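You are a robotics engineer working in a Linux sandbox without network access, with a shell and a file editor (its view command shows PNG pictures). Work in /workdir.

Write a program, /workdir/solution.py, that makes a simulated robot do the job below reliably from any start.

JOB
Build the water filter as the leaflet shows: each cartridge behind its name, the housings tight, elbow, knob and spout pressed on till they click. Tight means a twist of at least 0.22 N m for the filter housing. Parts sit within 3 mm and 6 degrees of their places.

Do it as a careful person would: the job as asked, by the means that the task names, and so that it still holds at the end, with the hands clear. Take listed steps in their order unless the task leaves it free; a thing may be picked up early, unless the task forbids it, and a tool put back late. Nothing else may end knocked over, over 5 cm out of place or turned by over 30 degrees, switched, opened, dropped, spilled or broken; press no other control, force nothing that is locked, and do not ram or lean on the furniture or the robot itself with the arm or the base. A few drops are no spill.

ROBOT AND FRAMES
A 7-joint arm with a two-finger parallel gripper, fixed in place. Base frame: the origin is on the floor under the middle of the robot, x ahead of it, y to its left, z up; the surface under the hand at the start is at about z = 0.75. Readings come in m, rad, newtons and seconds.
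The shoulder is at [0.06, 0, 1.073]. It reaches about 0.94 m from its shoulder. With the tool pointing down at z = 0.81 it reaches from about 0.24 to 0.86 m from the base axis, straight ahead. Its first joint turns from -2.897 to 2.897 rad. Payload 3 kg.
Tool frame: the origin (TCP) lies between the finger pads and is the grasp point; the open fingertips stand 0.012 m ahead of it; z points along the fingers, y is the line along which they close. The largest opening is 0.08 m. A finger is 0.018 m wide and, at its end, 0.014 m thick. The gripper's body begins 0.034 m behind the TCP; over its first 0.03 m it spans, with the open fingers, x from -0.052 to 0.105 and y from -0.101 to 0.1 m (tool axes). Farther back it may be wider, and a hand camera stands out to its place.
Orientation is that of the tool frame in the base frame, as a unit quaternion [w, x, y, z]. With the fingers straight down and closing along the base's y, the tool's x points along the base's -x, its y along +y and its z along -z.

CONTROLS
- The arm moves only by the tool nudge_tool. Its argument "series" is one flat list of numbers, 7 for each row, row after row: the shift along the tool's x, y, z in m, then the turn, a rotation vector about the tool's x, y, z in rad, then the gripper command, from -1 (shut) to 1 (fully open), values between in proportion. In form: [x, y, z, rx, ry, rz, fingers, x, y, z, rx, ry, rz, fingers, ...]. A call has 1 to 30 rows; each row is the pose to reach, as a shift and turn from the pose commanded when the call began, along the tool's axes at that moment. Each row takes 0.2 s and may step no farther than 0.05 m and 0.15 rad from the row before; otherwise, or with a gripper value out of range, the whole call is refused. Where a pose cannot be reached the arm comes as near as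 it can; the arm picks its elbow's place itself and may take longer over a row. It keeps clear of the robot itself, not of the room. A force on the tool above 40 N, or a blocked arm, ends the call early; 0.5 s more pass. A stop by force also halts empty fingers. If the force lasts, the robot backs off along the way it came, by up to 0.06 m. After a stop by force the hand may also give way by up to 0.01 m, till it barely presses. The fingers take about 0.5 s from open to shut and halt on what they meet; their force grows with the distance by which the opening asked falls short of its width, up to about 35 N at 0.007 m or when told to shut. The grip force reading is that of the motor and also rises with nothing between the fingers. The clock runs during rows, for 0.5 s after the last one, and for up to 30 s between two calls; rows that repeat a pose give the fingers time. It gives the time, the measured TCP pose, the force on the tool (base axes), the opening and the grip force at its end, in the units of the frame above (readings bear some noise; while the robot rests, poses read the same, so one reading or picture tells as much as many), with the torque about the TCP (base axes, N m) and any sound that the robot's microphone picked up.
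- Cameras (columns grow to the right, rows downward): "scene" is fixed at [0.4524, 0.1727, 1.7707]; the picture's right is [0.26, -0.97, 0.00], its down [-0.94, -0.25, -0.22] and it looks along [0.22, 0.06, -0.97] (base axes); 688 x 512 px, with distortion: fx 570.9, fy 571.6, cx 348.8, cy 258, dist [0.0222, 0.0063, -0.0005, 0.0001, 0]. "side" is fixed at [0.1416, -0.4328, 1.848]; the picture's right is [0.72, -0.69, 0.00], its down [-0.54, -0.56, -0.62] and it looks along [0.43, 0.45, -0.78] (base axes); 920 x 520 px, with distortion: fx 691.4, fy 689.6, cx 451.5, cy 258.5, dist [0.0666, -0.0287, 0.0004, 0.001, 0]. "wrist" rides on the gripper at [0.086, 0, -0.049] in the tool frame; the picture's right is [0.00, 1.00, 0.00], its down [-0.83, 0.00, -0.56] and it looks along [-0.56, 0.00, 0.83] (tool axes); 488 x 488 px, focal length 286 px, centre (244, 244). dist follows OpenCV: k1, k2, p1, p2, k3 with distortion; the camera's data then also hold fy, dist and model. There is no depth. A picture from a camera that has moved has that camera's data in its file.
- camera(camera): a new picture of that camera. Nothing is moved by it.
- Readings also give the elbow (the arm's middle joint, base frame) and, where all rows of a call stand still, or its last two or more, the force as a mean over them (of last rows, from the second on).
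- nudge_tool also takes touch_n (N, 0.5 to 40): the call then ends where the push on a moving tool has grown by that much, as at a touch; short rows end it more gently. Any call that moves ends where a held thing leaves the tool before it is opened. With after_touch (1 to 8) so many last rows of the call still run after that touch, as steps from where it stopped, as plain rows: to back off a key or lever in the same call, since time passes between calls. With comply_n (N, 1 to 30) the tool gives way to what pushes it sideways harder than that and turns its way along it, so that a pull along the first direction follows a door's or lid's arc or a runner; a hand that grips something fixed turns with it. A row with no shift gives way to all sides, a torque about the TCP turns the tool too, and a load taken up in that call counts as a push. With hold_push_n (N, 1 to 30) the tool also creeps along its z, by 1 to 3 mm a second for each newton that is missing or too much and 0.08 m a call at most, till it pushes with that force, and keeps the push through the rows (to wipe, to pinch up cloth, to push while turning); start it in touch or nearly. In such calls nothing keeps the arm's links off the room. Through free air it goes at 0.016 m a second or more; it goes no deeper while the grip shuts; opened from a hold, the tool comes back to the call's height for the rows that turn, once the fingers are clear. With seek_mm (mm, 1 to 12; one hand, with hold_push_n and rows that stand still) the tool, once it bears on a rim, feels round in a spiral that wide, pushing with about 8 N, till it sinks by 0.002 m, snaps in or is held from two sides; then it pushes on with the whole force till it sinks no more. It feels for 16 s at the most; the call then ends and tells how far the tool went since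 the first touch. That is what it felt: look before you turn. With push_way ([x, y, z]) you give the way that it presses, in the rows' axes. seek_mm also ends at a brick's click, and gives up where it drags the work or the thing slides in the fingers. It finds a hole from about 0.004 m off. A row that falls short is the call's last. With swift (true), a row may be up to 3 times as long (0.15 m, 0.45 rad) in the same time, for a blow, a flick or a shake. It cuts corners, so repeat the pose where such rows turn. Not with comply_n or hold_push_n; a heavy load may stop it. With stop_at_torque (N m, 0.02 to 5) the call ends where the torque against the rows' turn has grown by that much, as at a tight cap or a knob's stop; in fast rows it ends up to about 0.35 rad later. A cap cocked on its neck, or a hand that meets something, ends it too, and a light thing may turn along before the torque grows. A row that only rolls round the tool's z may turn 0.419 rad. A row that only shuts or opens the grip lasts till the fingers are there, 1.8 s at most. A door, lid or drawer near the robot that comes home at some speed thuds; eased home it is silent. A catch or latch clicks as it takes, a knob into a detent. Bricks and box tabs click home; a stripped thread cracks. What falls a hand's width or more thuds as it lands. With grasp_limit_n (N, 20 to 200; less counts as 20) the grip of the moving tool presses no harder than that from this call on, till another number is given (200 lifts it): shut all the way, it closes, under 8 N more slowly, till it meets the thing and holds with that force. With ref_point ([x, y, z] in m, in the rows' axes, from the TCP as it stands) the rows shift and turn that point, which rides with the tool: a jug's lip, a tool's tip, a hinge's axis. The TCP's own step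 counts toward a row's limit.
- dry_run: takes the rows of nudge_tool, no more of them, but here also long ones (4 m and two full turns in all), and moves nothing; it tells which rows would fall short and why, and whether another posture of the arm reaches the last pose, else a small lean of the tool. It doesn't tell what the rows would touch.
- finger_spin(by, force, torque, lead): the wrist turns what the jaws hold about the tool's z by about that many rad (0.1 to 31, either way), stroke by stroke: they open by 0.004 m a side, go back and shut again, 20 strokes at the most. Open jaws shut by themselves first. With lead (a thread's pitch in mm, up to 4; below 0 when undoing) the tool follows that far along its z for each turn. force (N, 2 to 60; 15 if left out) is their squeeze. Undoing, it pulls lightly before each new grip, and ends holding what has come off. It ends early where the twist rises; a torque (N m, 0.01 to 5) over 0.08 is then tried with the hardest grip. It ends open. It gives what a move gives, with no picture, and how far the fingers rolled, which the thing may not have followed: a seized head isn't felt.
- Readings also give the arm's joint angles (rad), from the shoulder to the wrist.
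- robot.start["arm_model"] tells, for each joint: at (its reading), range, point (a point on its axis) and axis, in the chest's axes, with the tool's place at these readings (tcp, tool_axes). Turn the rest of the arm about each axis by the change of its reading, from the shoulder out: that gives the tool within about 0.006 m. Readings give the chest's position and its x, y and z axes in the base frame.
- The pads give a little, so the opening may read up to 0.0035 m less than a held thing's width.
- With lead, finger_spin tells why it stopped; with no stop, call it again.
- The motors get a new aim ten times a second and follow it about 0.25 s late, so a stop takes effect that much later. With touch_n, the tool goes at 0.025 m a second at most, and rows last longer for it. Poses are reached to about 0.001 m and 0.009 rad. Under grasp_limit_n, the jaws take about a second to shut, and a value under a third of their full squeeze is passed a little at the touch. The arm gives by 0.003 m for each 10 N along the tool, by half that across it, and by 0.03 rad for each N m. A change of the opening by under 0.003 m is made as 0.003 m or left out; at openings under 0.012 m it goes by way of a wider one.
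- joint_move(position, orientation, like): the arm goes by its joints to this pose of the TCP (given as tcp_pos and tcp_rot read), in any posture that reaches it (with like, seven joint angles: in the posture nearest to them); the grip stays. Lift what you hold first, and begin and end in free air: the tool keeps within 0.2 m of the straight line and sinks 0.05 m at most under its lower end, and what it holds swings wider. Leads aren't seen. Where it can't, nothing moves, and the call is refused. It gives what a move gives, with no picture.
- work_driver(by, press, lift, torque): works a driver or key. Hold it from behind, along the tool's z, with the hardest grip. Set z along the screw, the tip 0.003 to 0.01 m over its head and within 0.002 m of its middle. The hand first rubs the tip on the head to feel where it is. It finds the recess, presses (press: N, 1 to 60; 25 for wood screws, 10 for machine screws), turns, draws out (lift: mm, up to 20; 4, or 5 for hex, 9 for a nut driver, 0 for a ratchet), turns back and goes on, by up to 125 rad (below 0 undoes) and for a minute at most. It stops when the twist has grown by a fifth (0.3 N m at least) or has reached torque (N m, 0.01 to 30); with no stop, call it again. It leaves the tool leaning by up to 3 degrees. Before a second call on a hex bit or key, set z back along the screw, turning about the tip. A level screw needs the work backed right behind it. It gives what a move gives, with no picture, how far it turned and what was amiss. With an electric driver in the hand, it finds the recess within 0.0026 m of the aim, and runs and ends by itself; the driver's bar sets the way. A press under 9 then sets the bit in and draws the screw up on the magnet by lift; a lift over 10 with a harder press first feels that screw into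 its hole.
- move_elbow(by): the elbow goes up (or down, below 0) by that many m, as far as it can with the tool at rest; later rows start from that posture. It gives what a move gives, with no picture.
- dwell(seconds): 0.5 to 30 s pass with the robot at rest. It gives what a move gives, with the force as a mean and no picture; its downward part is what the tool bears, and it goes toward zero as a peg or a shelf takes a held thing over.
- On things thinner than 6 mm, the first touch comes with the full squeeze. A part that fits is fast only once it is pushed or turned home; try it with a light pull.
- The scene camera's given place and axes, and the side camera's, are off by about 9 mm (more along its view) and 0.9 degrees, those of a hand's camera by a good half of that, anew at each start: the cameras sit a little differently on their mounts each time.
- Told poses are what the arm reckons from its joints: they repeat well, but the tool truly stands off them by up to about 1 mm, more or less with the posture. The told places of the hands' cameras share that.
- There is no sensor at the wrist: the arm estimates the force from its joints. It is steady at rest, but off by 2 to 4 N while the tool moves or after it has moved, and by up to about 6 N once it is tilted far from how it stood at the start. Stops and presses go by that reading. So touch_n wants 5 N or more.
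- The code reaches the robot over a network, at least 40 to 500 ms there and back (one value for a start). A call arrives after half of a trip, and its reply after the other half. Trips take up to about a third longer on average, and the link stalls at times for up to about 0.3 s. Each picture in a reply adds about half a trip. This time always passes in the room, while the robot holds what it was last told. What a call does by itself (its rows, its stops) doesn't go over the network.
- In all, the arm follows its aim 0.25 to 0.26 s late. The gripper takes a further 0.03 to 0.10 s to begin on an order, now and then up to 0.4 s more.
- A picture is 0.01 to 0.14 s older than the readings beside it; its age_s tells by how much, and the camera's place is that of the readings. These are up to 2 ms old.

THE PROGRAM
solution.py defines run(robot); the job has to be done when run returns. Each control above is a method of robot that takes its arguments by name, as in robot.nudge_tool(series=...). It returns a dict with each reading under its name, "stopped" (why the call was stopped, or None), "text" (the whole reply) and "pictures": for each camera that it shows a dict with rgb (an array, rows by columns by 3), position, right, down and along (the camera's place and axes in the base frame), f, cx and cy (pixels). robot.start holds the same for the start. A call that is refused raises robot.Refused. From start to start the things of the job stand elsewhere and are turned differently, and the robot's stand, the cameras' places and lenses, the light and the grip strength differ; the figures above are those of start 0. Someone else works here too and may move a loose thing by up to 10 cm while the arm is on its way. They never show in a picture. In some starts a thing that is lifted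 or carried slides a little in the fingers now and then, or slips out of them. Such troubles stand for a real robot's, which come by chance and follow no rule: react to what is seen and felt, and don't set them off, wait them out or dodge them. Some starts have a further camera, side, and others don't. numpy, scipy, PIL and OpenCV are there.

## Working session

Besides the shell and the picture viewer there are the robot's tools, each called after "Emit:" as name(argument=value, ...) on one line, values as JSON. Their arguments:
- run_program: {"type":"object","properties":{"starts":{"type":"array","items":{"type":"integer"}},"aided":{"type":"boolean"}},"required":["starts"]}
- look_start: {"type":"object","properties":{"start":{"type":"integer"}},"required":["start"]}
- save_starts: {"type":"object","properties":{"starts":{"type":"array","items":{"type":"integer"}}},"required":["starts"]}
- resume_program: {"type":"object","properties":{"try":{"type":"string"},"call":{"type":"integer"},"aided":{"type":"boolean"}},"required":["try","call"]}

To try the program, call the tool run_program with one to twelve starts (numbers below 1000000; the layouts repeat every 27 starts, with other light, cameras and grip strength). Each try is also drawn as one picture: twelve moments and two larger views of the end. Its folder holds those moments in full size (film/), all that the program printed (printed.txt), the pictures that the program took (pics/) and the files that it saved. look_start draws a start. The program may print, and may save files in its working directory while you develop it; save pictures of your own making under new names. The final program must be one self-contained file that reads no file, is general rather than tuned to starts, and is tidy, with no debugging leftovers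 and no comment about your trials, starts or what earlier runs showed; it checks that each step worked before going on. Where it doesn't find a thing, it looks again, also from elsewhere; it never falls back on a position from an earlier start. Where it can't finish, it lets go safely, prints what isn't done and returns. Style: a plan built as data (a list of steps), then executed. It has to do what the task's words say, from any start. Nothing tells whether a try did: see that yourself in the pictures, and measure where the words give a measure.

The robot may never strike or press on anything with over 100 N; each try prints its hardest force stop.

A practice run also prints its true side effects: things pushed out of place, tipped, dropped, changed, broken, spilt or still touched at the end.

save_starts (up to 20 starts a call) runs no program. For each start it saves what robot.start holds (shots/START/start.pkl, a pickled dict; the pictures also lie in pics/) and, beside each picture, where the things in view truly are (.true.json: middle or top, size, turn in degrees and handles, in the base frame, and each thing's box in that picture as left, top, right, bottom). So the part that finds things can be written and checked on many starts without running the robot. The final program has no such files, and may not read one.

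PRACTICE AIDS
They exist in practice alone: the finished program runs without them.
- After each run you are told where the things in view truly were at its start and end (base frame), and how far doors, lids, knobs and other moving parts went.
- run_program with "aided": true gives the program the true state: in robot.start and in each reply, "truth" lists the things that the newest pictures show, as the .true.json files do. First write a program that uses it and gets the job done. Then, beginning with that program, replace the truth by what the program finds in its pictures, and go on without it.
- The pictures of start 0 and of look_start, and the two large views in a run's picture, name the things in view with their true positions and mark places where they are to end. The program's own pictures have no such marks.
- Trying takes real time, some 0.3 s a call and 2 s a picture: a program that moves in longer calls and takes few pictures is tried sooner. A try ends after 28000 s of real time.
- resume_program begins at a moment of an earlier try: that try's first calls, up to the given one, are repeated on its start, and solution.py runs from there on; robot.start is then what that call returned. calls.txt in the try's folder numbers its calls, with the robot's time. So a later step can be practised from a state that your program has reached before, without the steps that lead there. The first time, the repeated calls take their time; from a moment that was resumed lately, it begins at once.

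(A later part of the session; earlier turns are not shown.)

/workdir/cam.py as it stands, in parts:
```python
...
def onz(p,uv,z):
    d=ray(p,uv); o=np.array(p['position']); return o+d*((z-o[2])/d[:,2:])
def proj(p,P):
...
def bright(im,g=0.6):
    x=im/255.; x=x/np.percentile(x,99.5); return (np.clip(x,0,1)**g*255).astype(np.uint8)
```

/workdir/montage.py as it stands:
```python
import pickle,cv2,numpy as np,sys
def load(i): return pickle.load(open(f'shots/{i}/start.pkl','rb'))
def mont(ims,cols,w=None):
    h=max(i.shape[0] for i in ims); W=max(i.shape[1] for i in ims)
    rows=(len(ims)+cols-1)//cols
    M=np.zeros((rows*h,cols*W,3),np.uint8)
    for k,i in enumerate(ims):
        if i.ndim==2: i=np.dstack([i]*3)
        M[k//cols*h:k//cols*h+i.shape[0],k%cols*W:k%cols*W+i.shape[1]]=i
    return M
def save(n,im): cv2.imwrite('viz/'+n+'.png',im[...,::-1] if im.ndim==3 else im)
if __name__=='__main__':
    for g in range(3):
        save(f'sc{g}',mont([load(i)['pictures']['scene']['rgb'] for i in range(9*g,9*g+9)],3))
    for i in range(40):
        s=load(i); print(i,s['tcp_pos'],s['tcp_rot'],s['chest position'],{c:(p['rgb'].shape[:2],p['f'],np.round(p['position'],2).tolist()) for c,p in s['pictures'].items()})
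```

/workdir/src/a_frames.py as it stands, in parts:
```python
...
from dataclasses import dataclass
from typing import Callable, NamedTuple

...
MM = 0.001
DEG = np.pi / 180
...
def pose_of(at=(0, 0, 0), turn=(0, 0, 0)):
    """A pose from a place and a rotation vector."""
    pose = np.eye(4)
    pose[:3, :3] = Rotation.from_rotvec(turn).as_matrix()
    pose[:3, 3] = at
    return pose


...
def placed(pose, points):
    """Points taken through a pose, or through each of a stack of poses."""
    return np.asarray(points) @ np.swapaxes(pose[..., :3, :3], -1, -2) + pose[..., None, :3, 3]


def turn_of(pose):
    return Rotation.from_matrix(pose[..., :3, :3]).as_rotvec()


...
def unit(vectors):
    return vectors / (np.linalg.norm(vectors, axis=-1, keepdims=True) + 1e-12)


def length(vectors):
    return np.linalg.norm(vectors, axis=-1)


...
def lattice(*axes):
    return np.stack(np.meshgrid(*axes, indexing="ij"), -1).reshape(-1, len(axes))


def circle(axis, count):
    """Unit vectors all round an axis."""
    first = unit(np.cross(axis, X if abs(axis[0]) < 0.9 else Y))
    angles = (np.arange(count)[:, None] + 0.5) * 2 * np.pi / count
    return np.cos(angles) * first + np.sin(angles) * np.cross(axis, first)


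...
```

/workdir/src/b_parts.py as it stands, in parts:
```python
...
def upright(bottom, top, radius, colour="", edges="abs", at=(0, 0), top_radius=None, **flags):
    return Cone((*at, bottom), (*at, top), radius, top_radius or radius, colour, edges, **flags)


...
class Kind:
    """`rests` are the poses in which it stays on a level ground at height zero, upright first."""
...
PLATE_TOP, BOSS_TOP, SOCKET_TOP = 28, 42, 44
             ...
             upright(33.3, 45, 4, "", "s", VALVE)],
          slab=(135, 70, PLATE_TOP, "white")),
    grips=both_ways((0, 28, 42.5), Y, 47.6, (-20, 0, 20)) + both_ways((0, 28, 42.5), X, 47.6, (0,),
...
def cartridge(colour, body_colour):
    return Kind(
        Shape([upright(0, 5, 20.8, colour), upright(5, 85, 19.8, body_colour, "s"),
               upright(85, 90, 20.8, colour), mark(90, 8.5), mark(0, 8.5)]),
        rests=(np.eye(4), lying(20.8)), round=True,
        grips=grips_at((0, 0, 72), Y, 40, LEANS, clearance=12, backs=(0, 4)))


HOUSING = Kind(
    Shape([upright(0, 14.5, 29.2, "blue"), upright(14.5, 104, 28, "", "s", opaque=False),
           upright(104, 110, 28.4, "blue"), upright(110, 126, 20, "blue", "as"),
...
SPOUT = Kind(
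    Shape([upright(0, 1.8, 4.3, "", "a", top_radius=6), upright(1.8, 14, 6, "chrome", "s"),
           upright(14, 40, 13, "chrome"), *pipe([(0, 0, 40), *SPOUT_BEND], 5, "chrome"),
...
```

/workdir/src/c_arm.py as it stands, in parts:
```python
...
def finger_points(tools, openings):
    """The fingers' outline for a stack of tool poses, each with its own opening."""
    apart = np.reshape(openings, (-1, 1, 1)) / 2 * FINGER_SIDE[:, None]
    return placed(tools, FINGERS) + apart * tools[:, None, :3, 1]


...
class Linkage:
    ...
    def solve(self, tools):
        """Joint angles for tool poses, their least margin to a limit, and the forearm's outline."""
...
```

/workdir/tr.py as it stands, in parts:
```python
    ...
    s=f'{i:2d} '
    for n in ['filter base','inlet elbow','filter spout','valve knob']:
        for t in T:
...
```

```bash
cd /workdir/src; cat > d_view.py <<'EOF'


# ---------------------------------------------------------------------------------------------
# Pictures, and what a shape should look like in them
# ---------------------------------------------------------------------------------------------

class Body(NamedTuple):
    """A shape at a pose."""
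    shape: Shape
    pose: np.ndarray


class Mount:
    """What is known of a camera's errors: its offset from the told pose, and the room's light."""

    def __init__(self):
        self.offset = np.eye(4)
        self.cast = np.zeros(2)


class View:
    """One picture with its camera, its colours and its edges."""

    def __init__(self, picture, mount, fingers=()):
        self.mount = mount
        self.told = pose_of(picture["position"], Rotation.from_matrix(
            np.c_[picture["right"], picture["down"], picture["along"]]).as_rotvec())
        self.focal = picture["f"]
        self.centre = np.array([picture["cx"], picture["cy"]]) - 0.5
        self.rgb = np.asarray(picture["rgb"], np.float32)
        level = np.log(cv2.GaussianBlur(self.rgb, (0, 0), 0.7) + 20)
        grey = level.mean(2, keepdims=True)
        self.tone = grey + 2 * (level - grey)
        self.open = np.zeros(self.rgb.shape[:2], np.uint8)
        self.open[3:-3, 3:-3] = 1
        for finger in fingers:
            outline = cv2.convexHull(self.project(finger, self.told).astype(np.int32))
            cv2.fillConvexPoly(self.open, outline, 0)
            cv2.polylines(self.open, [outline], True, 0, 9)

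    @property
    def camera(self):
        return self.told @ self.mount.offset

    @property
    def eye(self):
        return self.camera[:3, 3]

    def project(self, points, camera=None):
        camera = self.camera if camera is None else camera
        local = (points - camera[:3, 3]) @ camera[:3, :3]
        return self.centre + self.focal * local[..., :2] / np.maximum(local[..., 2:], 1e-3)

    def onto_level(self, pixels, height):
        rays = np.c_[(pixels - self.centre) / self.focal, np.ones(len(pixels))]
        rays = rays @ self.camera[:3, :3].T
        return self.eye + rays * (height - self.eye[2]) / np.minimum(rays[:, 2:], -1e-3)

    def index(self, pixels):
        """Where pixels lie in a flattened picture; those outside it go to its closed border."""
        rows, columns = self.open.shape
        return (np.clip(pixels[..., 1] + 0.5, 0, rows - 1).astype(np.int32) * columns
                + np.clip(pixels[..., 0] + 0.5, 0, columns - 1).astype(np.int32))

    def shows(self, points):
        return self.open.ravel()[self.index(self.project(points))] > 0

    def directions(self, points, tangents):
        """Pixels of points, and the picture's unit vectors along their tangents."""
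        pixels = self.project(points)
        return pixels, unit(self.project(points + 1e-4 * tangents) - pixels)


def contour(body, eye):
    """Points and tangents of a body's rims and of its sides as seen from the eye."""
    shape = body.shape
    centres, axes, radii = shape.sides[:, :3], shape.sides[:, 3:6], shape.sides[:, 6:]
    toward = placed(np.linalg.inv(body.pose), eye[None]) - centres
    toward -= (toward * axes).sum(1, keepdims=True) * axes
    near = np.minimum(radii / (length(toward)[:, None] + 1e-9), 1)
    toward = unit(toward)
    aside = np.cross(axes, toward) * np.sqrt(1 - near ** 2)
    points = np.vstack([shape.rims[:, :3], centres + radii * (near * toward + aside),
                        centres + radii * (near * toward - aside)])
    return placed(body.pose, points), np.vstack([shape.rims[:, 3:], axes, axes]) @ body.pose[:3, :3].T


def hidden(points, eye, bodies):
    """Which points lie behind or inside the bodies."""
    covered = np.zeros(len(points), bool)
    sight = eye - points
    for shape, pose in bodies:
        middle = placed(pose, shape.middle[None])
        near = length(np.cross(middle - points, unit(sight))) < shape.size
        near &= ~covered
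        if not near.any():
            continue
        start, way = (points[near] - pose[:3, 3]) @ pose[:3, :3], sight[near] @ pose[:3, :3] + 1e-9
        ends, axes, spans, radii = (shape.solids[:, :3], shape.solids[:, 3:6],
                                    shape.solids[:, 6], shape.solids[:, 7] - 0.3 * MM)
        along, climb = start @ axes.T - (ends * axes).sum(1), way @ axes.T + 1e-12
        a = (way ** 2).sum(1)[:, None] - climb ** 2 + 1e-12
        b = (start * way).sum(1)[:, None] - way @ ends.T - along * climb
        c = ((start[:, None] - ends) ** 2).sum(2) - along ** 2 - radii ** 2
        root = np.sqrt(np.maximum(b * b - a * c, 0))
        low, high = (0.1 * MM - along) / climb, (spans - 0.1 * MM - along) / climb
        enter = np.maximum((-b - root) / a, np.minimum(low, high))
        leave = np.minimum((-b + root) / a, np.maximum(low, high))
        hit = (np.minimum(leave, 1) > np.maximum(enter, 0)).any(1)
        if shape.slab is not None:
            corner = shape.slab - 0.035 * shape.slab[2]
            low, high = (corner * [-1, -1, 0] - start) / way, (corner - start) / way
            hit |= np.maximum(low, high).min(1) > np.maximum(np.minimum(low, high).max(1), 0)
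        covered[near] = hit
    return covered


# ---------------------------------------------------------------------------------------------
# Fitting shapes to edges
# ---------------------------------------------------------------------------------------------

class Guess:
    """Bodies that move as one, and how far they may shift and turn along a pivot's axes."""

    def __init__(self, bodies, pivot, doubt):
        self.start, self.pivot, self.doubt = bodies, pivot, np.array(doubt, float)
        self.change = np.zeros(6)
        self.spread = self.doubt
        self.support = 0.0
        self.seen = 0.0

    @property
    def motion(self):
        return self.pivot @ pose_of(self.change[:3], self.change[3:]) @ np.linalg.inv(self.pivot)

    @property
    def bodies(self):
        motion = self.motion
        return [Body(shape, motion @ pose) for shape, pose in self.start]

    @property
    def pose(self):
        return self.motion @ self.start[0].pose


def edges_across(view, pixels, along, steps):
    """How surely there is an edge at each step across each contour point."""
    across = along[:, ::-1] * [-1, 1]
    line = pixels[:, None] + steps[:, None] * across[:, None]
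    rise = sum(side * cv2.remap(view.tone, np.float32(line + (side * 0.6 * across + k * along)[:, None]),
                                None, cv2.INTER_LINEAR, borderMode=cv2.BORDER_REPLICATE)
               for side in (-1, 1) for k in (-1.2, 0, 1.2))
    strength = length(rise) / 3
    peak = np.zeros_like(strength)
    peak[:, 1:-1] = (strength[:, 1:-1] >= strength[:, :-2]) & (strength[:, 1:-1] > strength[:, 2:])
    return peak * strength ** 2 / (strength ** 2 + 0.08 ** 2)


def fit(views, guesses, others=(), blur=4.0, mount=None):
    """Moves the guesses, and the camera's mount if given, until their contours lie on edges."""
    guesses = list(guesses)
    doubts = [guess.doubt for guess in guesses] + [[6 * MM] * 3 + [0.7 * DEG] * 3] * bool(mount)
    stiffness = np.concatenate(doubts) ** -2.0
    for blur in [b for b in (8, 6, 4, 3, 2, 1.5, 1, 0.8, 0.8) if b <= blur]:
        steps = np.arange(-3 * blur - 1, 3 * blur + 1.01, 0.25)
        moving = [guess.bodies for guess in guesses]
        everything = [*others, *sum(moving, [])]
        slopes, edges, owners, possible = [], [], [], np.zeros(len(guesses))
        for view in views:
            for number, (guess, bodies) in enumerate(zip(guesses, moving)):
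                points, tangents = map(np.vstack, zip(*(contour(b, view.eye) for b in bodies)))
                possible[number] += len(points)
                keep = view.shows(points)
                keep[keep] = ~hidden(points[keep], view.eye, everything)
                if not keep.any():
                    continue
                points, camera = points[keep], view.camera
                pixels, along = view.directions(points, tangents[keep])
                local, across = (points - view.eye) @ camera[:3, :3], along[:, ::-1] * [-1, 1]
                pull = np.c_[across, -(across * local[:, :2]).sum(1) / local[:, 2]]
                pull *= view.focal / local[:, 2:]
                own = pull @ camera[:3, :3].T @ guess.pivot[:3, :3]
                lever = (points - guess.pivot[:3, 3]) @ guess.pivot[:3, :3] - guess.change[:3]
                slope = np.zeros((len(points), len(stiffness)))
                slope[:, 6 * number:6 * number + 6] = np.c_[own, np.cross(lever, own)]
                if mount:
                    slope[:, -6:] = -np.c_[pull, np.cross(local, pull)]
                slopes.append(slope)
                edges.append(edges_across(view, pixels, along, steps))
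                owners.append(np.full(len(points), number))
        if not slopes:
            return
        slopes, edges, owners = map(np.concatenate, (slopes, edges, owners))
        state = np.concatenate([guess.change for guess in guesses] + (
            [mount.offset[:3, 3], turn_of(mount.offset)] if mount else []))
        step = np.zeros(len(state))
        for _ in range(10):
            weights = edges * np.exp(-0.5 * ((steps - (slopes @ step)[:, None]) / blur) ** 2)
            total = weights.sum(1)
            trust = total / (total + 0.15)
            weighted = slopes.T * trust / (2 * blur ** 2)
            certainty = weighted @ slopes + np.diag(stiffness)
            step = np.linalg.solve(certainty, weighted @ (weights @ steps / (total + 1e-9))
                                   - stiffness * state)
        state += step
        spreads = np.sqrt(np.diag(np.linalg.inv(certainty)))
        for number, guess in enumerate(guesses):
            own, mine = slice(6 * number, 6 * number + 6), owners == number
            guess.change, guess.spread = state[own], spreads[own]
            guess.support = float(np.minimum(total[mine], 1).mean()) if mine.any() else 0.0
            guess.seen = mine.sum() / possible[number]
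        if mount:
            mount.offset = pose_of(state[-6:-3], state[-3:])
EOF
cd /workdir; cat > dv.py <<'EOF'
import pickle,glob,time,sys,os
exec(''.join(open(f'/workdir/src/{f}').read() for f in sorted(os.listdir('/workdir/src')) if f.endswith('.py')))
from montage import mont,save
from cam import bright
np.set_printoptions(precision=3,suppress=True,linewidth=170)
def surveys(): return {int(f.split('start')[1].split('/')[0]):f for f in sorted(glob.glob('/workdir/runs/01[01]*/survey.pkl'))}
def load_survey(i):
    d=pickle.load(open(surveys()[i],'rb')); mount=Mount(); views=[]; T={}
    for l in d['log']:
        p=l['pic']; p['rgb']=cv2.imdecode(p['rgb'],1)
        for t in l['truth'] or []: T[t['name'],tuple(np.round(t['centre'],2))]=t
        if l['cam']=='wrist':
            F=finger_points(l['tool'][None],l['width'])[0]; views.append(View(p,mount,np.split(F,2)))
    d['start']['pictures']['scene']['rgb']=cv2.imdecode(d['start']['pictures']['scene']['rgb'],1)
    return d,mount,views,list(T.values())
def draw(view,bodies,others=(),sc=1,crop=False,g=0.7):
    P=[contour(b,view.eye)[0] for b in bodies]
    im=bright(view.rgb,g); lo=np.zeros(2,int)
    if P:
        P=np.vstack(P); P=P[view.shows(P)&~hidden(P,view.eye,[*bodies,*others])]; uv=view.project(P)
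    else: uv=np.zeros((0,2))
    if crop and len(uv):
        lo=np.maximum(uv.min(0)-14,0).astype(int); hi=np.minimum(uv.max(0)+14,488).astype(int); sc=crop/(hi-lo).max(); im=im[lo[1]:hi[1],lo[0]:hi[0]]
    im=cv2.resize(im,None,fx=sc,fy=sc,interpolation=cv2.INTER_CUBIC)
    for u in (uv-lo+0.5)*sc-0.5: cv2.circle(im,(int(u[0]*8),int(u[1]*8)),7,(255,255,0),-1,cv2.LINE_AA,3)
    return im
def tpose(t,z=None): return pose_of((*t['centre'][:2],t['foot_top_z'][0] if z is None else z),t['yaw']*DEG*Z)
EOF
cat > t2.py <<'EOF'
from dv import *
cal={}
for i in surveys():
    d,mount,views,T=load_survey(i); b=[t for t in T if t['name']=='filter base'][0]; P=tpose(b)
    t0=time.time()
    g=Guess([Body(BASE.shape,P)],P,[.01,.01,.0005,.002,.002,.05]); fit(views[1:4]+views[5:],[g],blur=8,mount=mount)
    print(i,(g.change*1000).round(1),(g.spread*1000).round(2),round(g.support,2),round(g.seen,2),(mount.offset[:3,3]*1000).round(1),(turn_of(mount.offset)*1000).round(1),round(time.time()-t0,1))
    cal[i]=(mount.offset,g.pose)
    if i==0:
        ims=[draw(v,g.bodies,crop=600) for v in views[3:]]
        o=bright(views[0].rgb); o[views[0].open==0]//=2; ims[1]=o
        save('m',mont(ims,3))
pickle.dump(cal,open('cal.pkl','wb'))
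EOF
python3 t2.py
```

```text
0 [-0.2 -0.6 -0.  -0.4  0.8 -8.4] [0.04 0.05 0.23 1.11 0.73 0.56] 0.69 0.75 [-0.7 -2.7  2.1] [-9.7  4.7 12.1] 0.7
5 [-1.2  0.4 -0.1 -0.2  2.8 -0.5] [0.04 0.05 0.23 1.13 0.74 0.56] 0.63 0.72 [ 1.7 -0.1  4.2] [ 3.4 -6.4  4.1] 0.7
10 [-0.5  0.1  0.1 -2.2 -0.1 -9.9] [0.04 0.05 0.24 1.08 0.69 0.46] 0.74 0.77 [ 3.6 -1.5  9.9] [ -2.6 -15.   -0.7] 0.7
12 [-0.1  0.2  0.4  1.7 -1.8 -0.1] [0.04 0.06 0.24 1.18 0.76 0.46] 0.63 0.73 [-2.  -3.3  2.6] [-6.7 -0.   3.7] 0.7
13 [ 0.3  0.7  0.6 -1.3  0.1 -4.9] [0.05 0.06 0.25 1.15 0.74 0.56] 0.58 0.77 [-0.7 -3.2 -2.1] [ 4.4  2.3 -1.5] 0.7
14 [-0.5  0.4 -0.   1.1 -0.1 -3.2] [0.05 0.05 0.25 1.15 0.75 0.52] 0.75 0.77 [ 0.9  0.4 -9.9] [ 5.9 -5.1 -4.7] 0.8
16 [ 1.  -0.4  0.6 -0.8  1.4 -4.3] [0.04 0.05 0.24 1.13 0.72 0.54] 0.71 0.72 [-10.9   4.9   3.5] [ 6.5 -1.7 -1.8] 0.8
2 [-1.5 -0.9 -0.3  0.8  3.   5.3] [0.04 0.05 0.23 1.08 0.69 0.47] 0.71 0.77 [-1.1 -1.3  9.4] [-6.7 -5.4 -1.6] 0.8
20 [-0.8  0.7 -0.3  0.7  1.9  4.1] [0.04 0.05 0.25 1.16 0.75 0.51] 0.68 0.78 [-2.6  6.4 -3.9] [ 3.6  1.8 11.6] 0.9
22 [-0.1  1.2  0.7  1.4  1.2 -6.5] [0.04 0.05 0.23 1.1  0.71 0.46] 0.69 0.77 [-5.5  4.7  6.1] [ -7.4   1.9 -12.7] 0.9
25 [ 1.2 -0.6 -0.2 -0.3 -1.3  2.1] [0.04 0.05 0.23 1.09 0.69 0.46] 0.72 0.77 [-2.9  1.5 10.7] [-8.4  4.3  2.4] 0.9
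3 [-0.1 -0.3  0.6  2.2  0.8 -3.7] [0.04 0.05 0.24 1.11 0.72 0.51] 0.64 0.76 [-5.   0.8  7. ] [-3.1  3.9  7.7] 0.9
4 [-0.7 -0.2 -0.5 -0.6  2.1 -2.7] [0.04 0.05 0.24 1.17 0.75 0.51] 0.68 0.73 [-2.7 -0.7  3.2] [ 4.  -9.4 -7.9] 0.9
7 [ 0.4  0.3 -0.4  2.  -0.4  8.1] [0.04 0.06 0.24 1.11 0.71 0.56] 0.62 0.76 [ 2.3 -7.7  4.2] [  0.5 -15.9  -2.6] 0.9
```

View /workdir/viz/m.png

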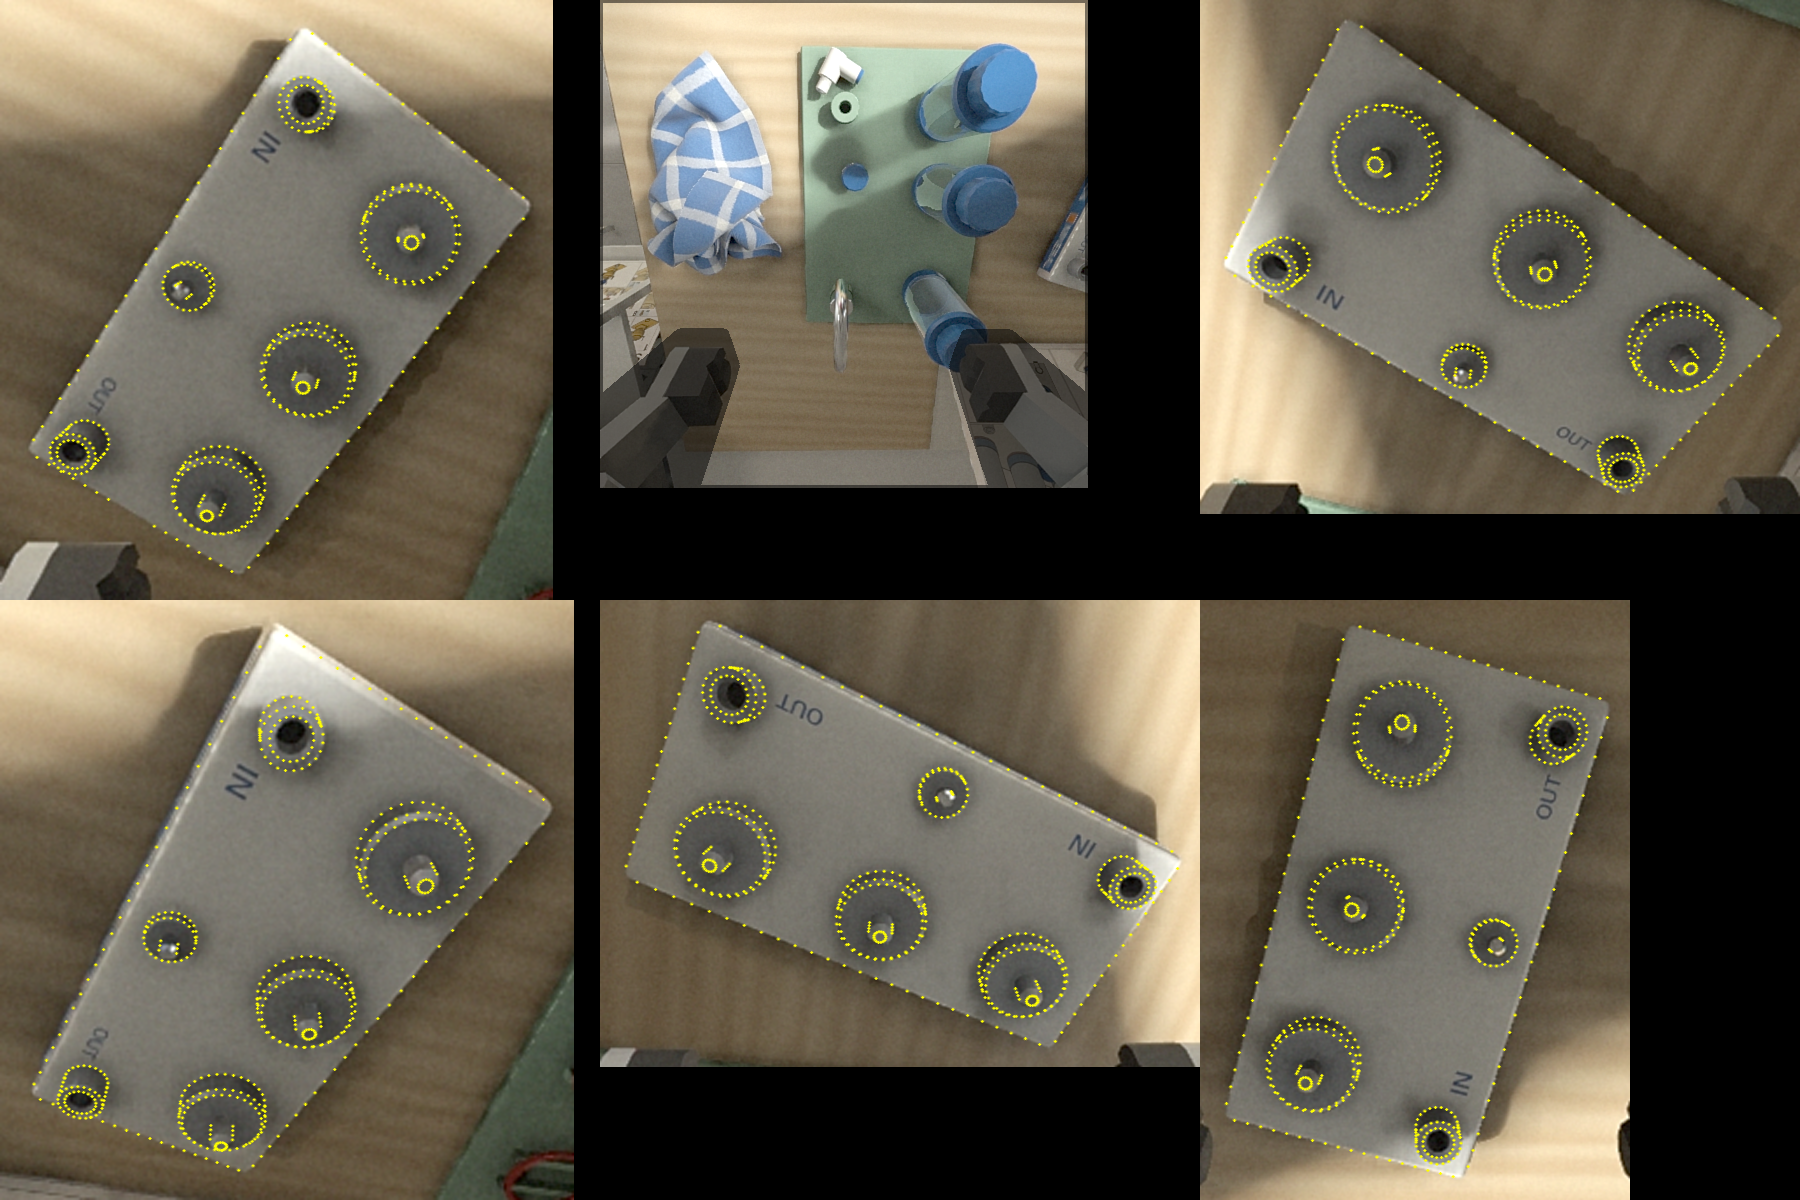

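```bash
cd /workdir; python3 - <<'EOF'
s=open('src/d_view.py').read()
a=s.index("        self.open = np.zeros(self.rgb.shape[:2], np.uint8)"); b=s.index("    @property\n    def camera")
s=s[:a]+'''        self.fingers = fingers
        self.masked_for, self.mask = None, None

    @property
    def open(self):
        """The part of the picture that the fingers and the border leave free."""
        if self.masked_for is not self.mount.offset:
            self.masked_for, self.mask = self.mount.offset, np.zeros(self.rgb.shape[:2], np.uint8)
            self.mask[3:-3, 3:-3] = 1
            for finger in self.fingers:
                outline = cv2.convexHull(self.project(finger).astype(np.int32))
                cv2.fillConvexPoly(self.mask, outline, 0)
                cv2.polylines(self.mask, [outline], True, 0, 7)
        return self.mask

'''+s[b:]
s=s.replace('''    def project(self, points, camera=None):
        camera = self.camera if camera is None else camera
''','''    def project(self, points):
        camera = self.camera
''').replace("rows, columns = self.open.shape","rows, columns = self.rgb.shape[:2]")
open('src/d_view.py','w').write(s)
EOF
cat > t3.py <<'EOF'
from dv import *
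cal=pickle.load(open('cal.pkl','rb'))
K={'filter base':BASE,'seal ring':RING,'sediment cartridge':cartridge('white','sed'),'carbon cartridge':cartridge('black','carb'),'mineral cartridge':cartridge('orange','min'),'filter housing':HOUSING,'valve knob':KNOB}
out={}
for i in surveys():
    d,mount,views,T=load_survey(i); mount.offset=cal[i][0]
    B=[(t['name'],Body(K[t['name']].shape,tpose(t))) for t in T if t['name'] in K]
    S={}
    for t in T:
        if t['name']=='filter spout' and t['tilt']<10:
            P=pose_of(t['centre'],t['yaw']*DEG*Z)@pose_of(-SPOUT.shape.middle); g=Guess([Body(SPOUT.shape,P)],P,[.003,.003,.001,.05,.05,.03]); fit(views[:3],[g],[b for _,b in B],blur=6); B.append(('spout',g.bodies[0]))
        if t['name']=='inlet elbow' and t['tilt']<10:
            B.append(('elbow',Body(ELBOW.shape,pose_of(t['centre'],t['yaw']*DEG*Z)@pose_of(-ELBOW.shape.middle))))
    allb=[b for _,b in B]
    for v in views[:5]:
        im=cv2.GaussianBlur(v.rgb,(0,0),1.0).reshape(-1,3)
        def add(c,P):
            k=v.shows(P)&~hidden(P,v.eye,allb); S.setdefault(c,[]).append(im[v.index(v.project(P[k]))])
        for n,b in B:
            for c in set(b.shape.coat_colour): add(c+('_'+n[-4:] if c in('white','blue') else ''),placed(b.pose,b.shape.coat[b.shape.coat_colour==c]))
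            if n=='seal ring': add('green',placed(b.pose,0.04*circle(Z,20))-[0,0,.008])
            if n=='filter base': add('wood',np.vstack([lattice(np.linspace(-.1,.1,9),np.linspace(-.1,.1,9),[0])+[*(b.pose[:2,3]*0.62),.75],placed(b.pose,lattice(np.linspace(-.1,.1,9),[-.078,.078],[0]))]))
    out[i]={c:np.vstack(x) for c,x in S.items()}
pickle.dump(out,open('col.pkl','wb'))
EOF
python3 t3.py; cat > t4.py <<'EOF'
import pickle,numpy as np,cv2
from montage import *
out=pickle.load(open('col.pkl','rb'))
col=dict(white_base=(255,255,255),white_idge=(255,200,255),white_lbow=(255,150,255),sed=(200,150,200),grey=(130,130,130),blue_sing=(40,90,255),blue_knob=(0,160,255),blue_lbow=(0,200,255),red=(255,0,0),orange=(255,120,0),min=(255,170,120),black=(90,60,120),carb=(110,90,140),green=(0,220,0),chrome=(0,255,255),wood=(190,150,40))
ims=[]
for i,S in out.items():
    im=np.zeros((400,480,3),np.uint8)
    for k in np.arange(-1.5,1.6,.5): cv2.line(im,(int(240+k*150),0),(int(240+k*150),400),(50,50,50)); cv2.line(im,(0,int(200-k*300)),(480,int(200-k*300)),(50,50,50))
    for c in col:
        if c not in S: continue
        x=S[c][np.random.permutation(len(S[c]))[:250]]; L=np.log(x+5); u=L[:,0]-L[:,2]; w=L[:,1]-(L[:,0]+L[:,2])/2
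        for a,b in zip(u,w): cv2.circle(im,(int(240+a*150),int(200-b*300)),1,col[c],-1)
    cv2.putText(im,str(i),(5,20),0,.6,(255,255,0),1); ims.append(im)
    print(i,' '.join(f"{c}:{np.percentile(S[c].mean(1),10):.0f}-{np.percentile(S[c].mean(1),90):.0f}" for c in ('white_base','grey','sed','carb','black','green','wood','chrome','white_lbow') if c in S))
save('m',mont(ims,4))
EOF
python3 t4.py
```

```text
0 white_base:48-82 grey:25-61 sed:40-79 carb:23-51 black:8-22 green:23-32 wood:26-173 chrome:31-95
5 white_base:119-187 grey:72-131 sed:47-88 carb:39-66 black:19-39 green:41-83 wood:103-186 white_lbow:117-229
10 white_base:89-187 grey:48-145 sed:42-90 carb:24-59 black:11-31 green:23-103 wood:27-113 chrome:50-116
12 white_base:116-180 grey:58-129 sed:58-114 carb:27-67 black:24-57 green:54-97 wood:41-143 white_lbow:69-174
13 white_base:73-142 grey:42-100 sed:47-88 carb:27-56 black:15-32 green:29-47 wood:34-140 white_lbow:70-229
14 white_base:159-254 grey:81-192 sed:101-173 carb:57-131 black:41-122 green:86-150 wood:70-222
16 white_base:80-123 grey:44-85 sed:62-136 carb:43-76 black:24-55 green:43-66 wood:43-106 white_lbow:86-187
2 white_base:97-176 grey:54-122 sed:42-85 carb:24-52 black:15-34 green:32-57 wood:40-124 chrome:51-88
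20 white_base:84-155 grey:52-108 sed:52-94 carb:33-59 black:19-39 green:37-56 wood:40-129 chrome:57-112
22 white_base:118-195 grey:59-139 sed:51-120 carb:29-65 black:28-59 green:58-99 wood:44-151 white_lbow:64-190
25 white_base:102-164 grey:56-113 sed:58-124 carb:29-83 black:25-81 green:94-120 wood:47-134 white_lbow:70-183
3 white_base:68-108 grey:40-72 sed:56-105 carb:34-64 black:20-39 green:32-55 wood:24-94 chrome:44-98
4 white_base:107-164 grey:57-113 sed:49-86 carb:29-55 black:18-38 green:36-66 wood:54-134 chrome:53-93
7 white_base:41-183 grey:24-109 sed:46-94 carb:15-56 black:9-31 green:21-41 wood:39-170 white_lbow:112-247
```

View /workdir/viz/m.png

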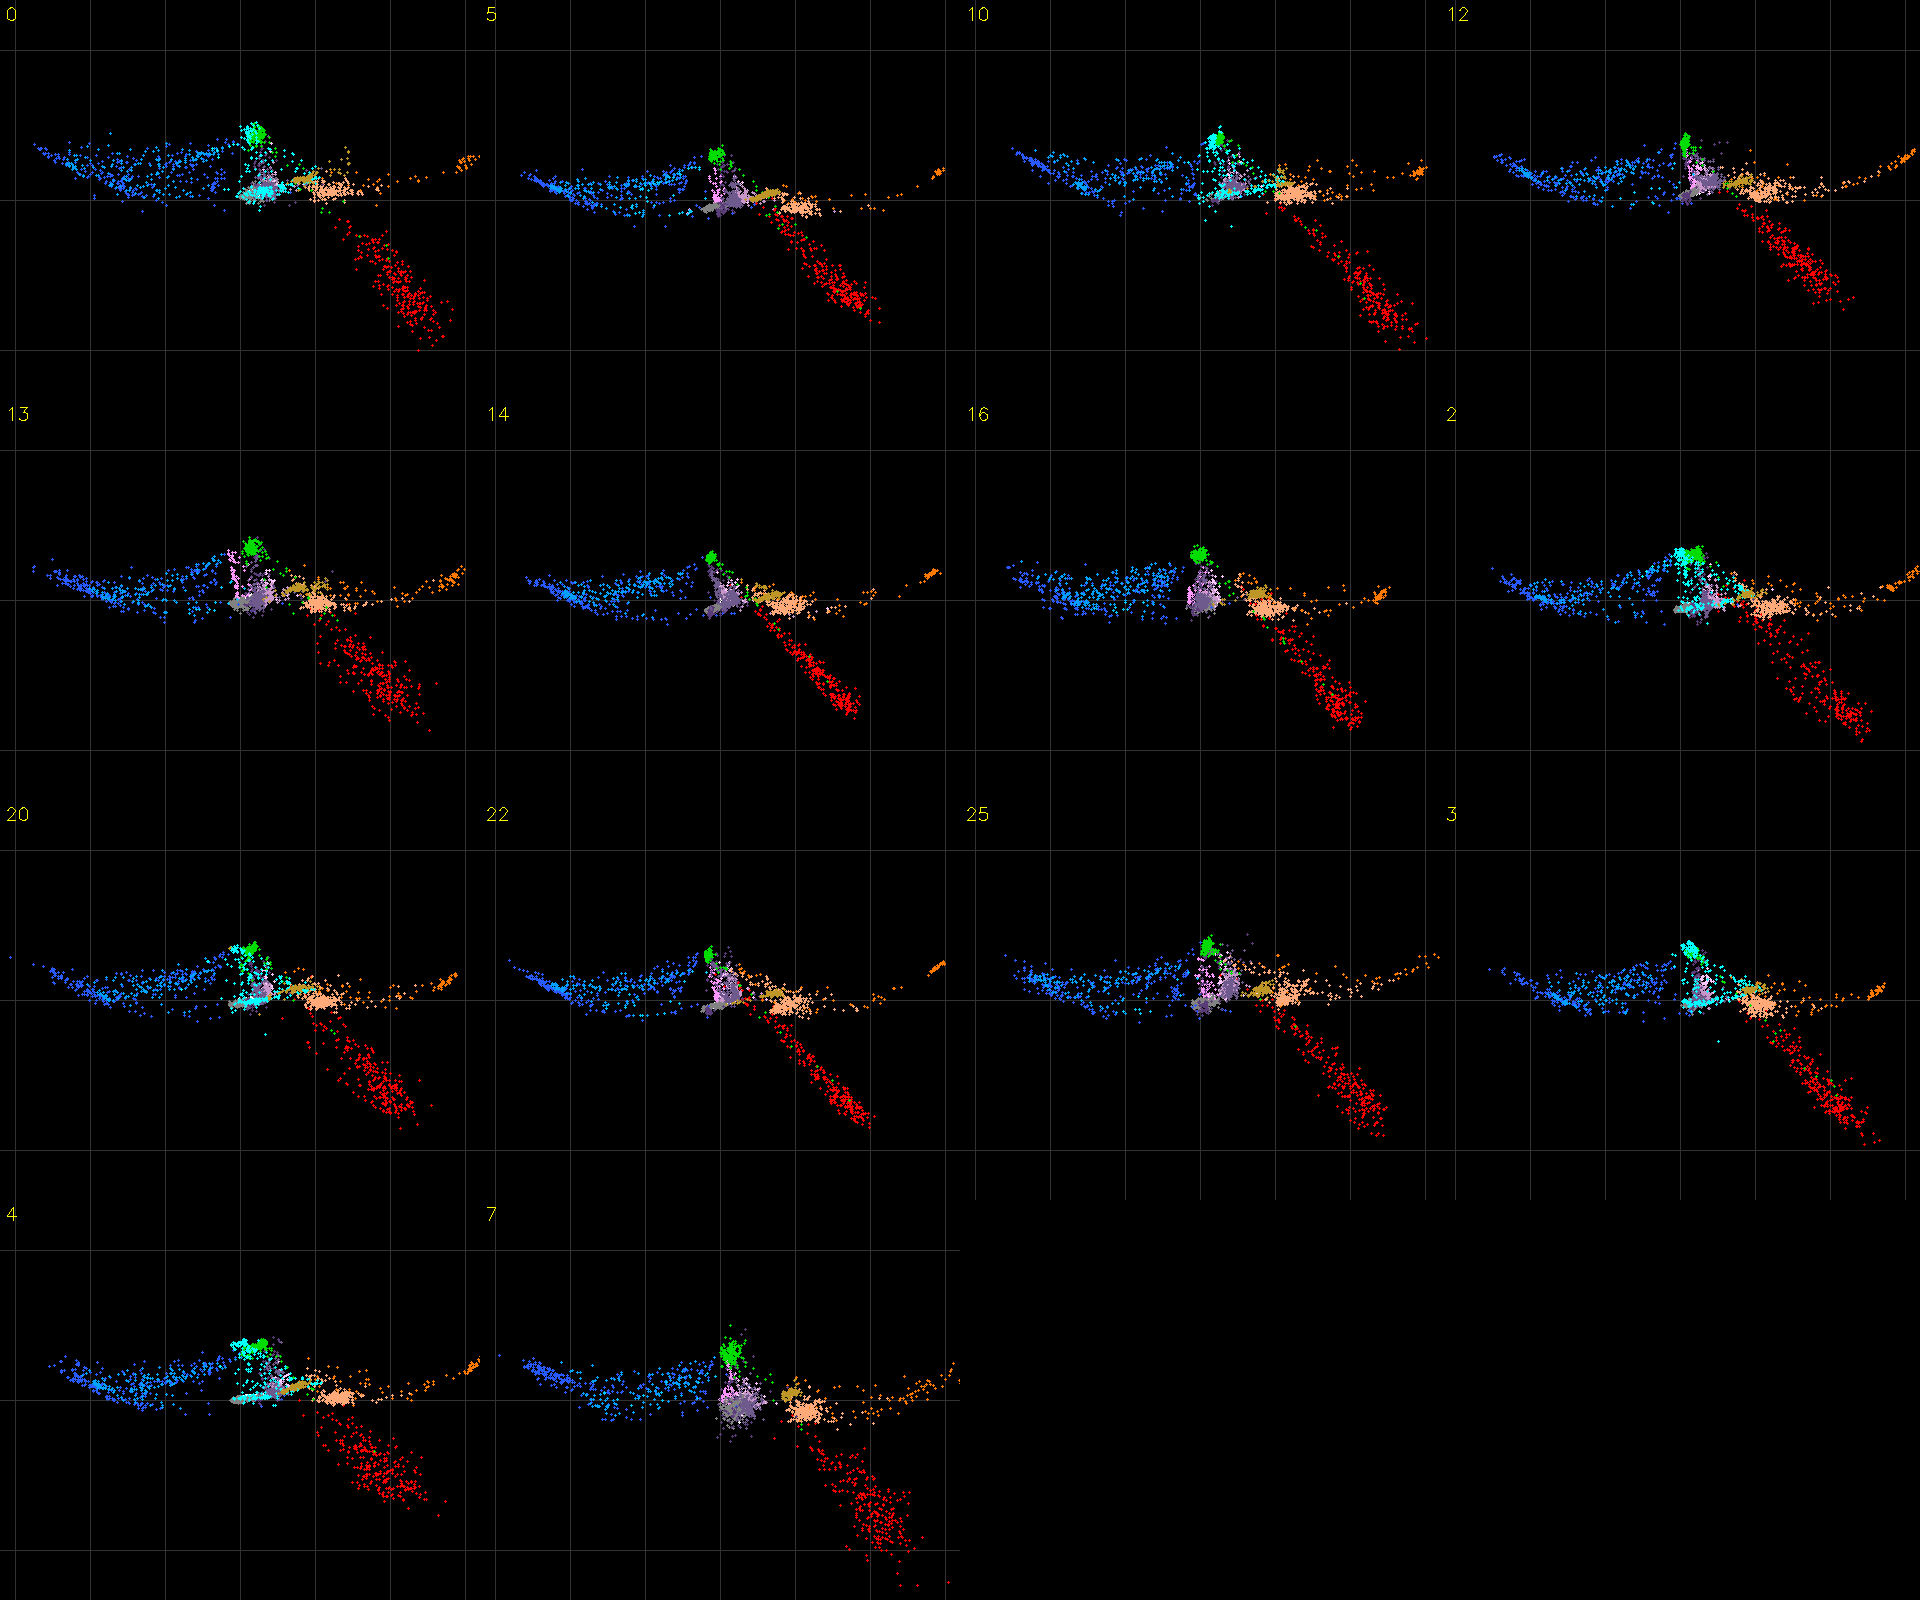

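```bash
cd /workdir; python3 - <<'EOF'
s=open('src/d_view.py').read()
s=s.replace('''        self.offset = np.eye(4)
        self.cast = np.zeros(2)
''','''        self.offset = np.eye(4)
        self.cast = np.zeros(2)

    def balance(self, views):
        """Takes the colour cast from the green boards."""
        hues = np.vstack([view.hues[view.colours["green"] > 0.5] for view in views])
        if len(hues) > 500:
            self.cast = np.median(hues, 0) - [0, 0.19]
        for view in views:
            del view.colours


def soft(value, threshold, width):
    return 0.5 + 0.5 * np.tanh((value - threshold) / width)
''')
s=s.replace('''    @property
    def camera(self):''','''    @cached_property
    def hues(self):
        """Red over blue, and green over both, as logarithms."""
        red, green, blue = cv2.split(np.log(cv2.GaussianBlur(self.rgb, (0, 0), 1.0) + 5))
        return np.dstack([red - blue, green - (red + blue) / 2])

    @cached_property
    def colours(self):
        """For each named colour, how well each pixel agrees with it."""
        warmth, greenness = cv2.split(self.hues - np.float32(self.mount.cast))
        blue, warm = soft(-warmth, 0.28, 0.12), soft(warmth, 0.19, 0.06)
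        green = soft(greenness, 0.12, 0.04) * (1 - blue) * (1 - soft(warmth, 0.3, 0.1))
        red = warm * soft(-greenness, 0.08, 0.05)
        orange = soft(warmth, 0.7, 0.2) * (1 - red) * soft(-greenness, -0.22, 0.05)
        grit = warm * (1 - red) * (1 - green)
        wood = grit * (1 - soft(warmth, 0.62, 0.12))
        grey = (1 - blue) * (1 - warm) * (1 - green)
        brightness = np.log(cv2.GaussianBlur(self.rgb.mean(2), (0, 0), 1.0) + 5)
        ground = (green + wood) * self.open + 1e-4
        light = ndimage.gaussian_filter(ground * brightness, 16) / ndimage.gaussian_filter(ground, 16)
        pale = soft(brightness - light, -0.03, 0.2)
        return {"blue": blue, "green": green, "red": red, "orange": orange, "grit": grit,
                "wood": wood, "grey": grey, "white": grey * (0.4 + 0.6 * pale),
                "black": grey * (1 - 0.8 * pale)}

    @cached_property
    def grain(self):
        """The edges as complex numbers: their strength, and twice their direction."""
        rise = cv2.Sobel(self.tone, -1, 1, 0) / 8 + 1j * cv2.Sobel(self.tone, -1, 0, 1) / 8
        grain = -(rise ** 2).sum(2) / ((abs(rise) ** 2).sum(2) + 0.06 ** 2)
        return ndimage.gaussian_filter(grain, 0.7).astype(np.complex64)

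    @property
    def camera(self):''')
s=s.replace('''    def shows(self, points):''','''    def cover(self, bodies):
        """Which pixels the bodies take up."""
        covered = np.zeros(self.rgb.shape[:2], np.uint8)
        for shape, pose in bodies:
            covered.ravel()[self.index(self.project(placed(pose, shape.skin)))] = 1
        return cv2.morphologyEx(covered, cv2.MORPH_CLOSE, np.ones((5, 5), np.uint8))

    def shows(self, points):''')
open('src/d_view.py','w').write(s)
s=open('src/a_frames.py').read()
s=s.replace("from typing","from functools import cached_property\nfrom typing")
open('src/a_frames.py','w').write(s)
s=open('src/b_parts.py').read()
s=s.replace('upright(14.5, 104, 28, "", "s", opaque=False)','upright(14.5, 104, 28, "", "s")').replace('"chrome"','"grey"')
s=s.replace('slab=(135, 70, PLATE_TOP, "white")','slab=(135, 70, PLATE_TOP, "grey")')
s=s.replace('''HOUSING = Kind(''','''SEDIMENT = cartridge("white", "white")
CARBON = cartridge("black", "grey")
MINERAL = cartridge("orange", "grit")

HOUSING = Kind(''')
open('src/b_parts.py','w').write(s)
EOF
cat > src/e_search.py <<'EOF'


# ---------------------------------------------------------------------------------------------
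# Searching pictures for a thing
# ---------------------------------------------------------------------------------------------

def some(points, most):
    return points[np.linspace(0, len(points) - 1, min(most, len(points))).astype(int)]


class Evidence:
    """What a view says for or against a thing, leaving out what known things explain."""

    def __init__(self, view, known=(), plate=()):
        self.view = view
        self.free = np.float32(view.open * (1 - view.cover(known))).ravel()
        on_plate = view.cover(plate).ravel()
        colours = {name: picture.ravel() for name, picture in view.colours.items()}
        self.ground = self.free * (colours["green"] + colours["wood"] + on_plate * colours["grey"])
        self.colours = {name: self.free * picture * (1 - 0.5 * on_plate * (name in GREYS))
                        for name, picture in colours.items()}
        self.grain = self.free * view.grain.ravel()

    def tally(self, bodies, offsets, most):
        """For the bodies at each offset: agreement, pixels seen and pixels tried, of their
        colour, of the ground around them and of their edges."""
        view, eye = self.view, self.view.eye - offsets.mean(0)
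        camera = view.camera
        moved = np.float32(offsets @ camera[:3, :3])[:, None]

        def pixels(points):
            local = moved + np.float32((points - camera[:3, 3]) @ camera[:3, :3])
            return view.index(np.float32(view.centre) + view.focal * local[..., :2] / local[..., 2:])

        def row(agreement, where):
            return agreement, self.free[where].sum(1), np.full(len(offsets), where.shape[1])

        coat = np.vstack([placed(pose, shape.coat) for shape, pose in bodies])
        names = np.concatenate([shape.coat_colour for shape, _ in bodies])
        chosen = some(np.arange(len(coat)), 4 * most)
        chosen = some(chosen[~hidden(coat[chosen] + 2 * MM * unit(eye - coat[chosen]), eye, bodies)
                             & hidden(coat[chosen] - 0.2 * unit(eye - coat[chosen])
                                      + 0 * MM, eye, bodies)], most)
        inside, names = pixels(coat[chosen]), names[chosen]
        colour = sum((self.colours[name][inside[:, names == name]].sum(1) for name in set(names)),
                     np.zeros(len(offsets)))

        points, tangents = map(np.vstack, zip(*(contour(body, eye) for body in bodies)))
        chosen = some(np.flatnonzero(~hidden(points, eye, bodies)), 2 * most)
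        points, tangents = points[chosen], tangents[chosen]
        along = view.directions(points + offsets.mean(0), tangents)[1] @ [1, 1j]
        edge = pixels(points)

        aside = 4 * MM * unit(np.cross(tangents, eye - points))
        around = np.vstack([points + aside, points - aside])
        around = pixels(some(around[~hidden(around + 0.2 * unit(around - eye), eye, bodies)], most))
        ground = self.ground - self.colours["green"] if "green" in names else self.ground
        return np.array([row(colour, inside), row(ground[around].sum(1), around),
                         row((self.grain[edge] * np.complex64(along.conj() ** 2)).real.sum(1), edge)])


GREYS = ("grey", "white", "black")


def likeness(evidence, bodies, offsets=np.zeros((1, 3)), most=120):
    """How much the pictures look like the bodies at each offset, from about 0 to 1."""
    middle = placed(bodies[0].pose, bodies[0].shape.middle[None]) + offsets
    tallies = [each.tally(bodies, offsets, most) for each in evidence
               if length(each.view.project(middle) - each.view.centre).min() < 1.2 * each.view.focal]
    if not tallies:
        return np.zeros(len(offsets))
    agreement, seen, tried = np.swapaxes(tallies, 0, 2)
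    colour, ground, edges = agreement.sum(1) / np.maximum(seen.sum(1), 0.6 * tried.mean(1) + 1e-6)
    return 0.5 * colour * (0.3 + 0.7 * ground) + 0.5 * edges * (0.3 + 0.7 * colour)


def candidates(evidence, bodies, stances, places, count):
    """The best few poses for bodies (given in their own frame), of stances moved to places."""
    shape = bodies[0].shape
    anchor = shape.coat[len(shape.coat) // 2]
    found = []
    for stance in stances:
        pass
    return found
EOF
cat > t4.py <<'EOF'
from dv import *
cal=pickle.load(open('cal.pkl','rb'))
ims=[]
for i,k in ((0,0),(0,4),(7,1),(7,4),(14,0),(14,3),(10,4),(5,0)):
    d,mount,views,T=load_survey(i); mount.offset=cal[i][0]; mount.balance(views[:5]); print(i,mount.cast)
    v=views[k]; C=v.colours
    im=sum(C[n][...,None]*np.array(c) for n,c in dict(blue=(0,60,255),green=(0,130,0),red=(255,0,0),orange=(255,140,0),wood=(120,80,20)).items())+C['grey'][...,None]*((C['white']/(C['grey']+1e-6)-.4)/.6*170+85)[...,None]
    ims+=[bright(v.rgb),np.clip(im,0,255).astype(np.uint8)]
save('m',mont(ims,4))
EOF
python3 t4.py
```

```text
0 [0.065 0.016]
0 [0.065 0.016]
7 [ 0.036 -0.04 ]
7 [ 0.036 -0.04 ]
14 [-0.066 -0.051]
14 [-0.066 -0.051]
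10 [0.113 0.005]
5 [-0.061 -0.039]
```

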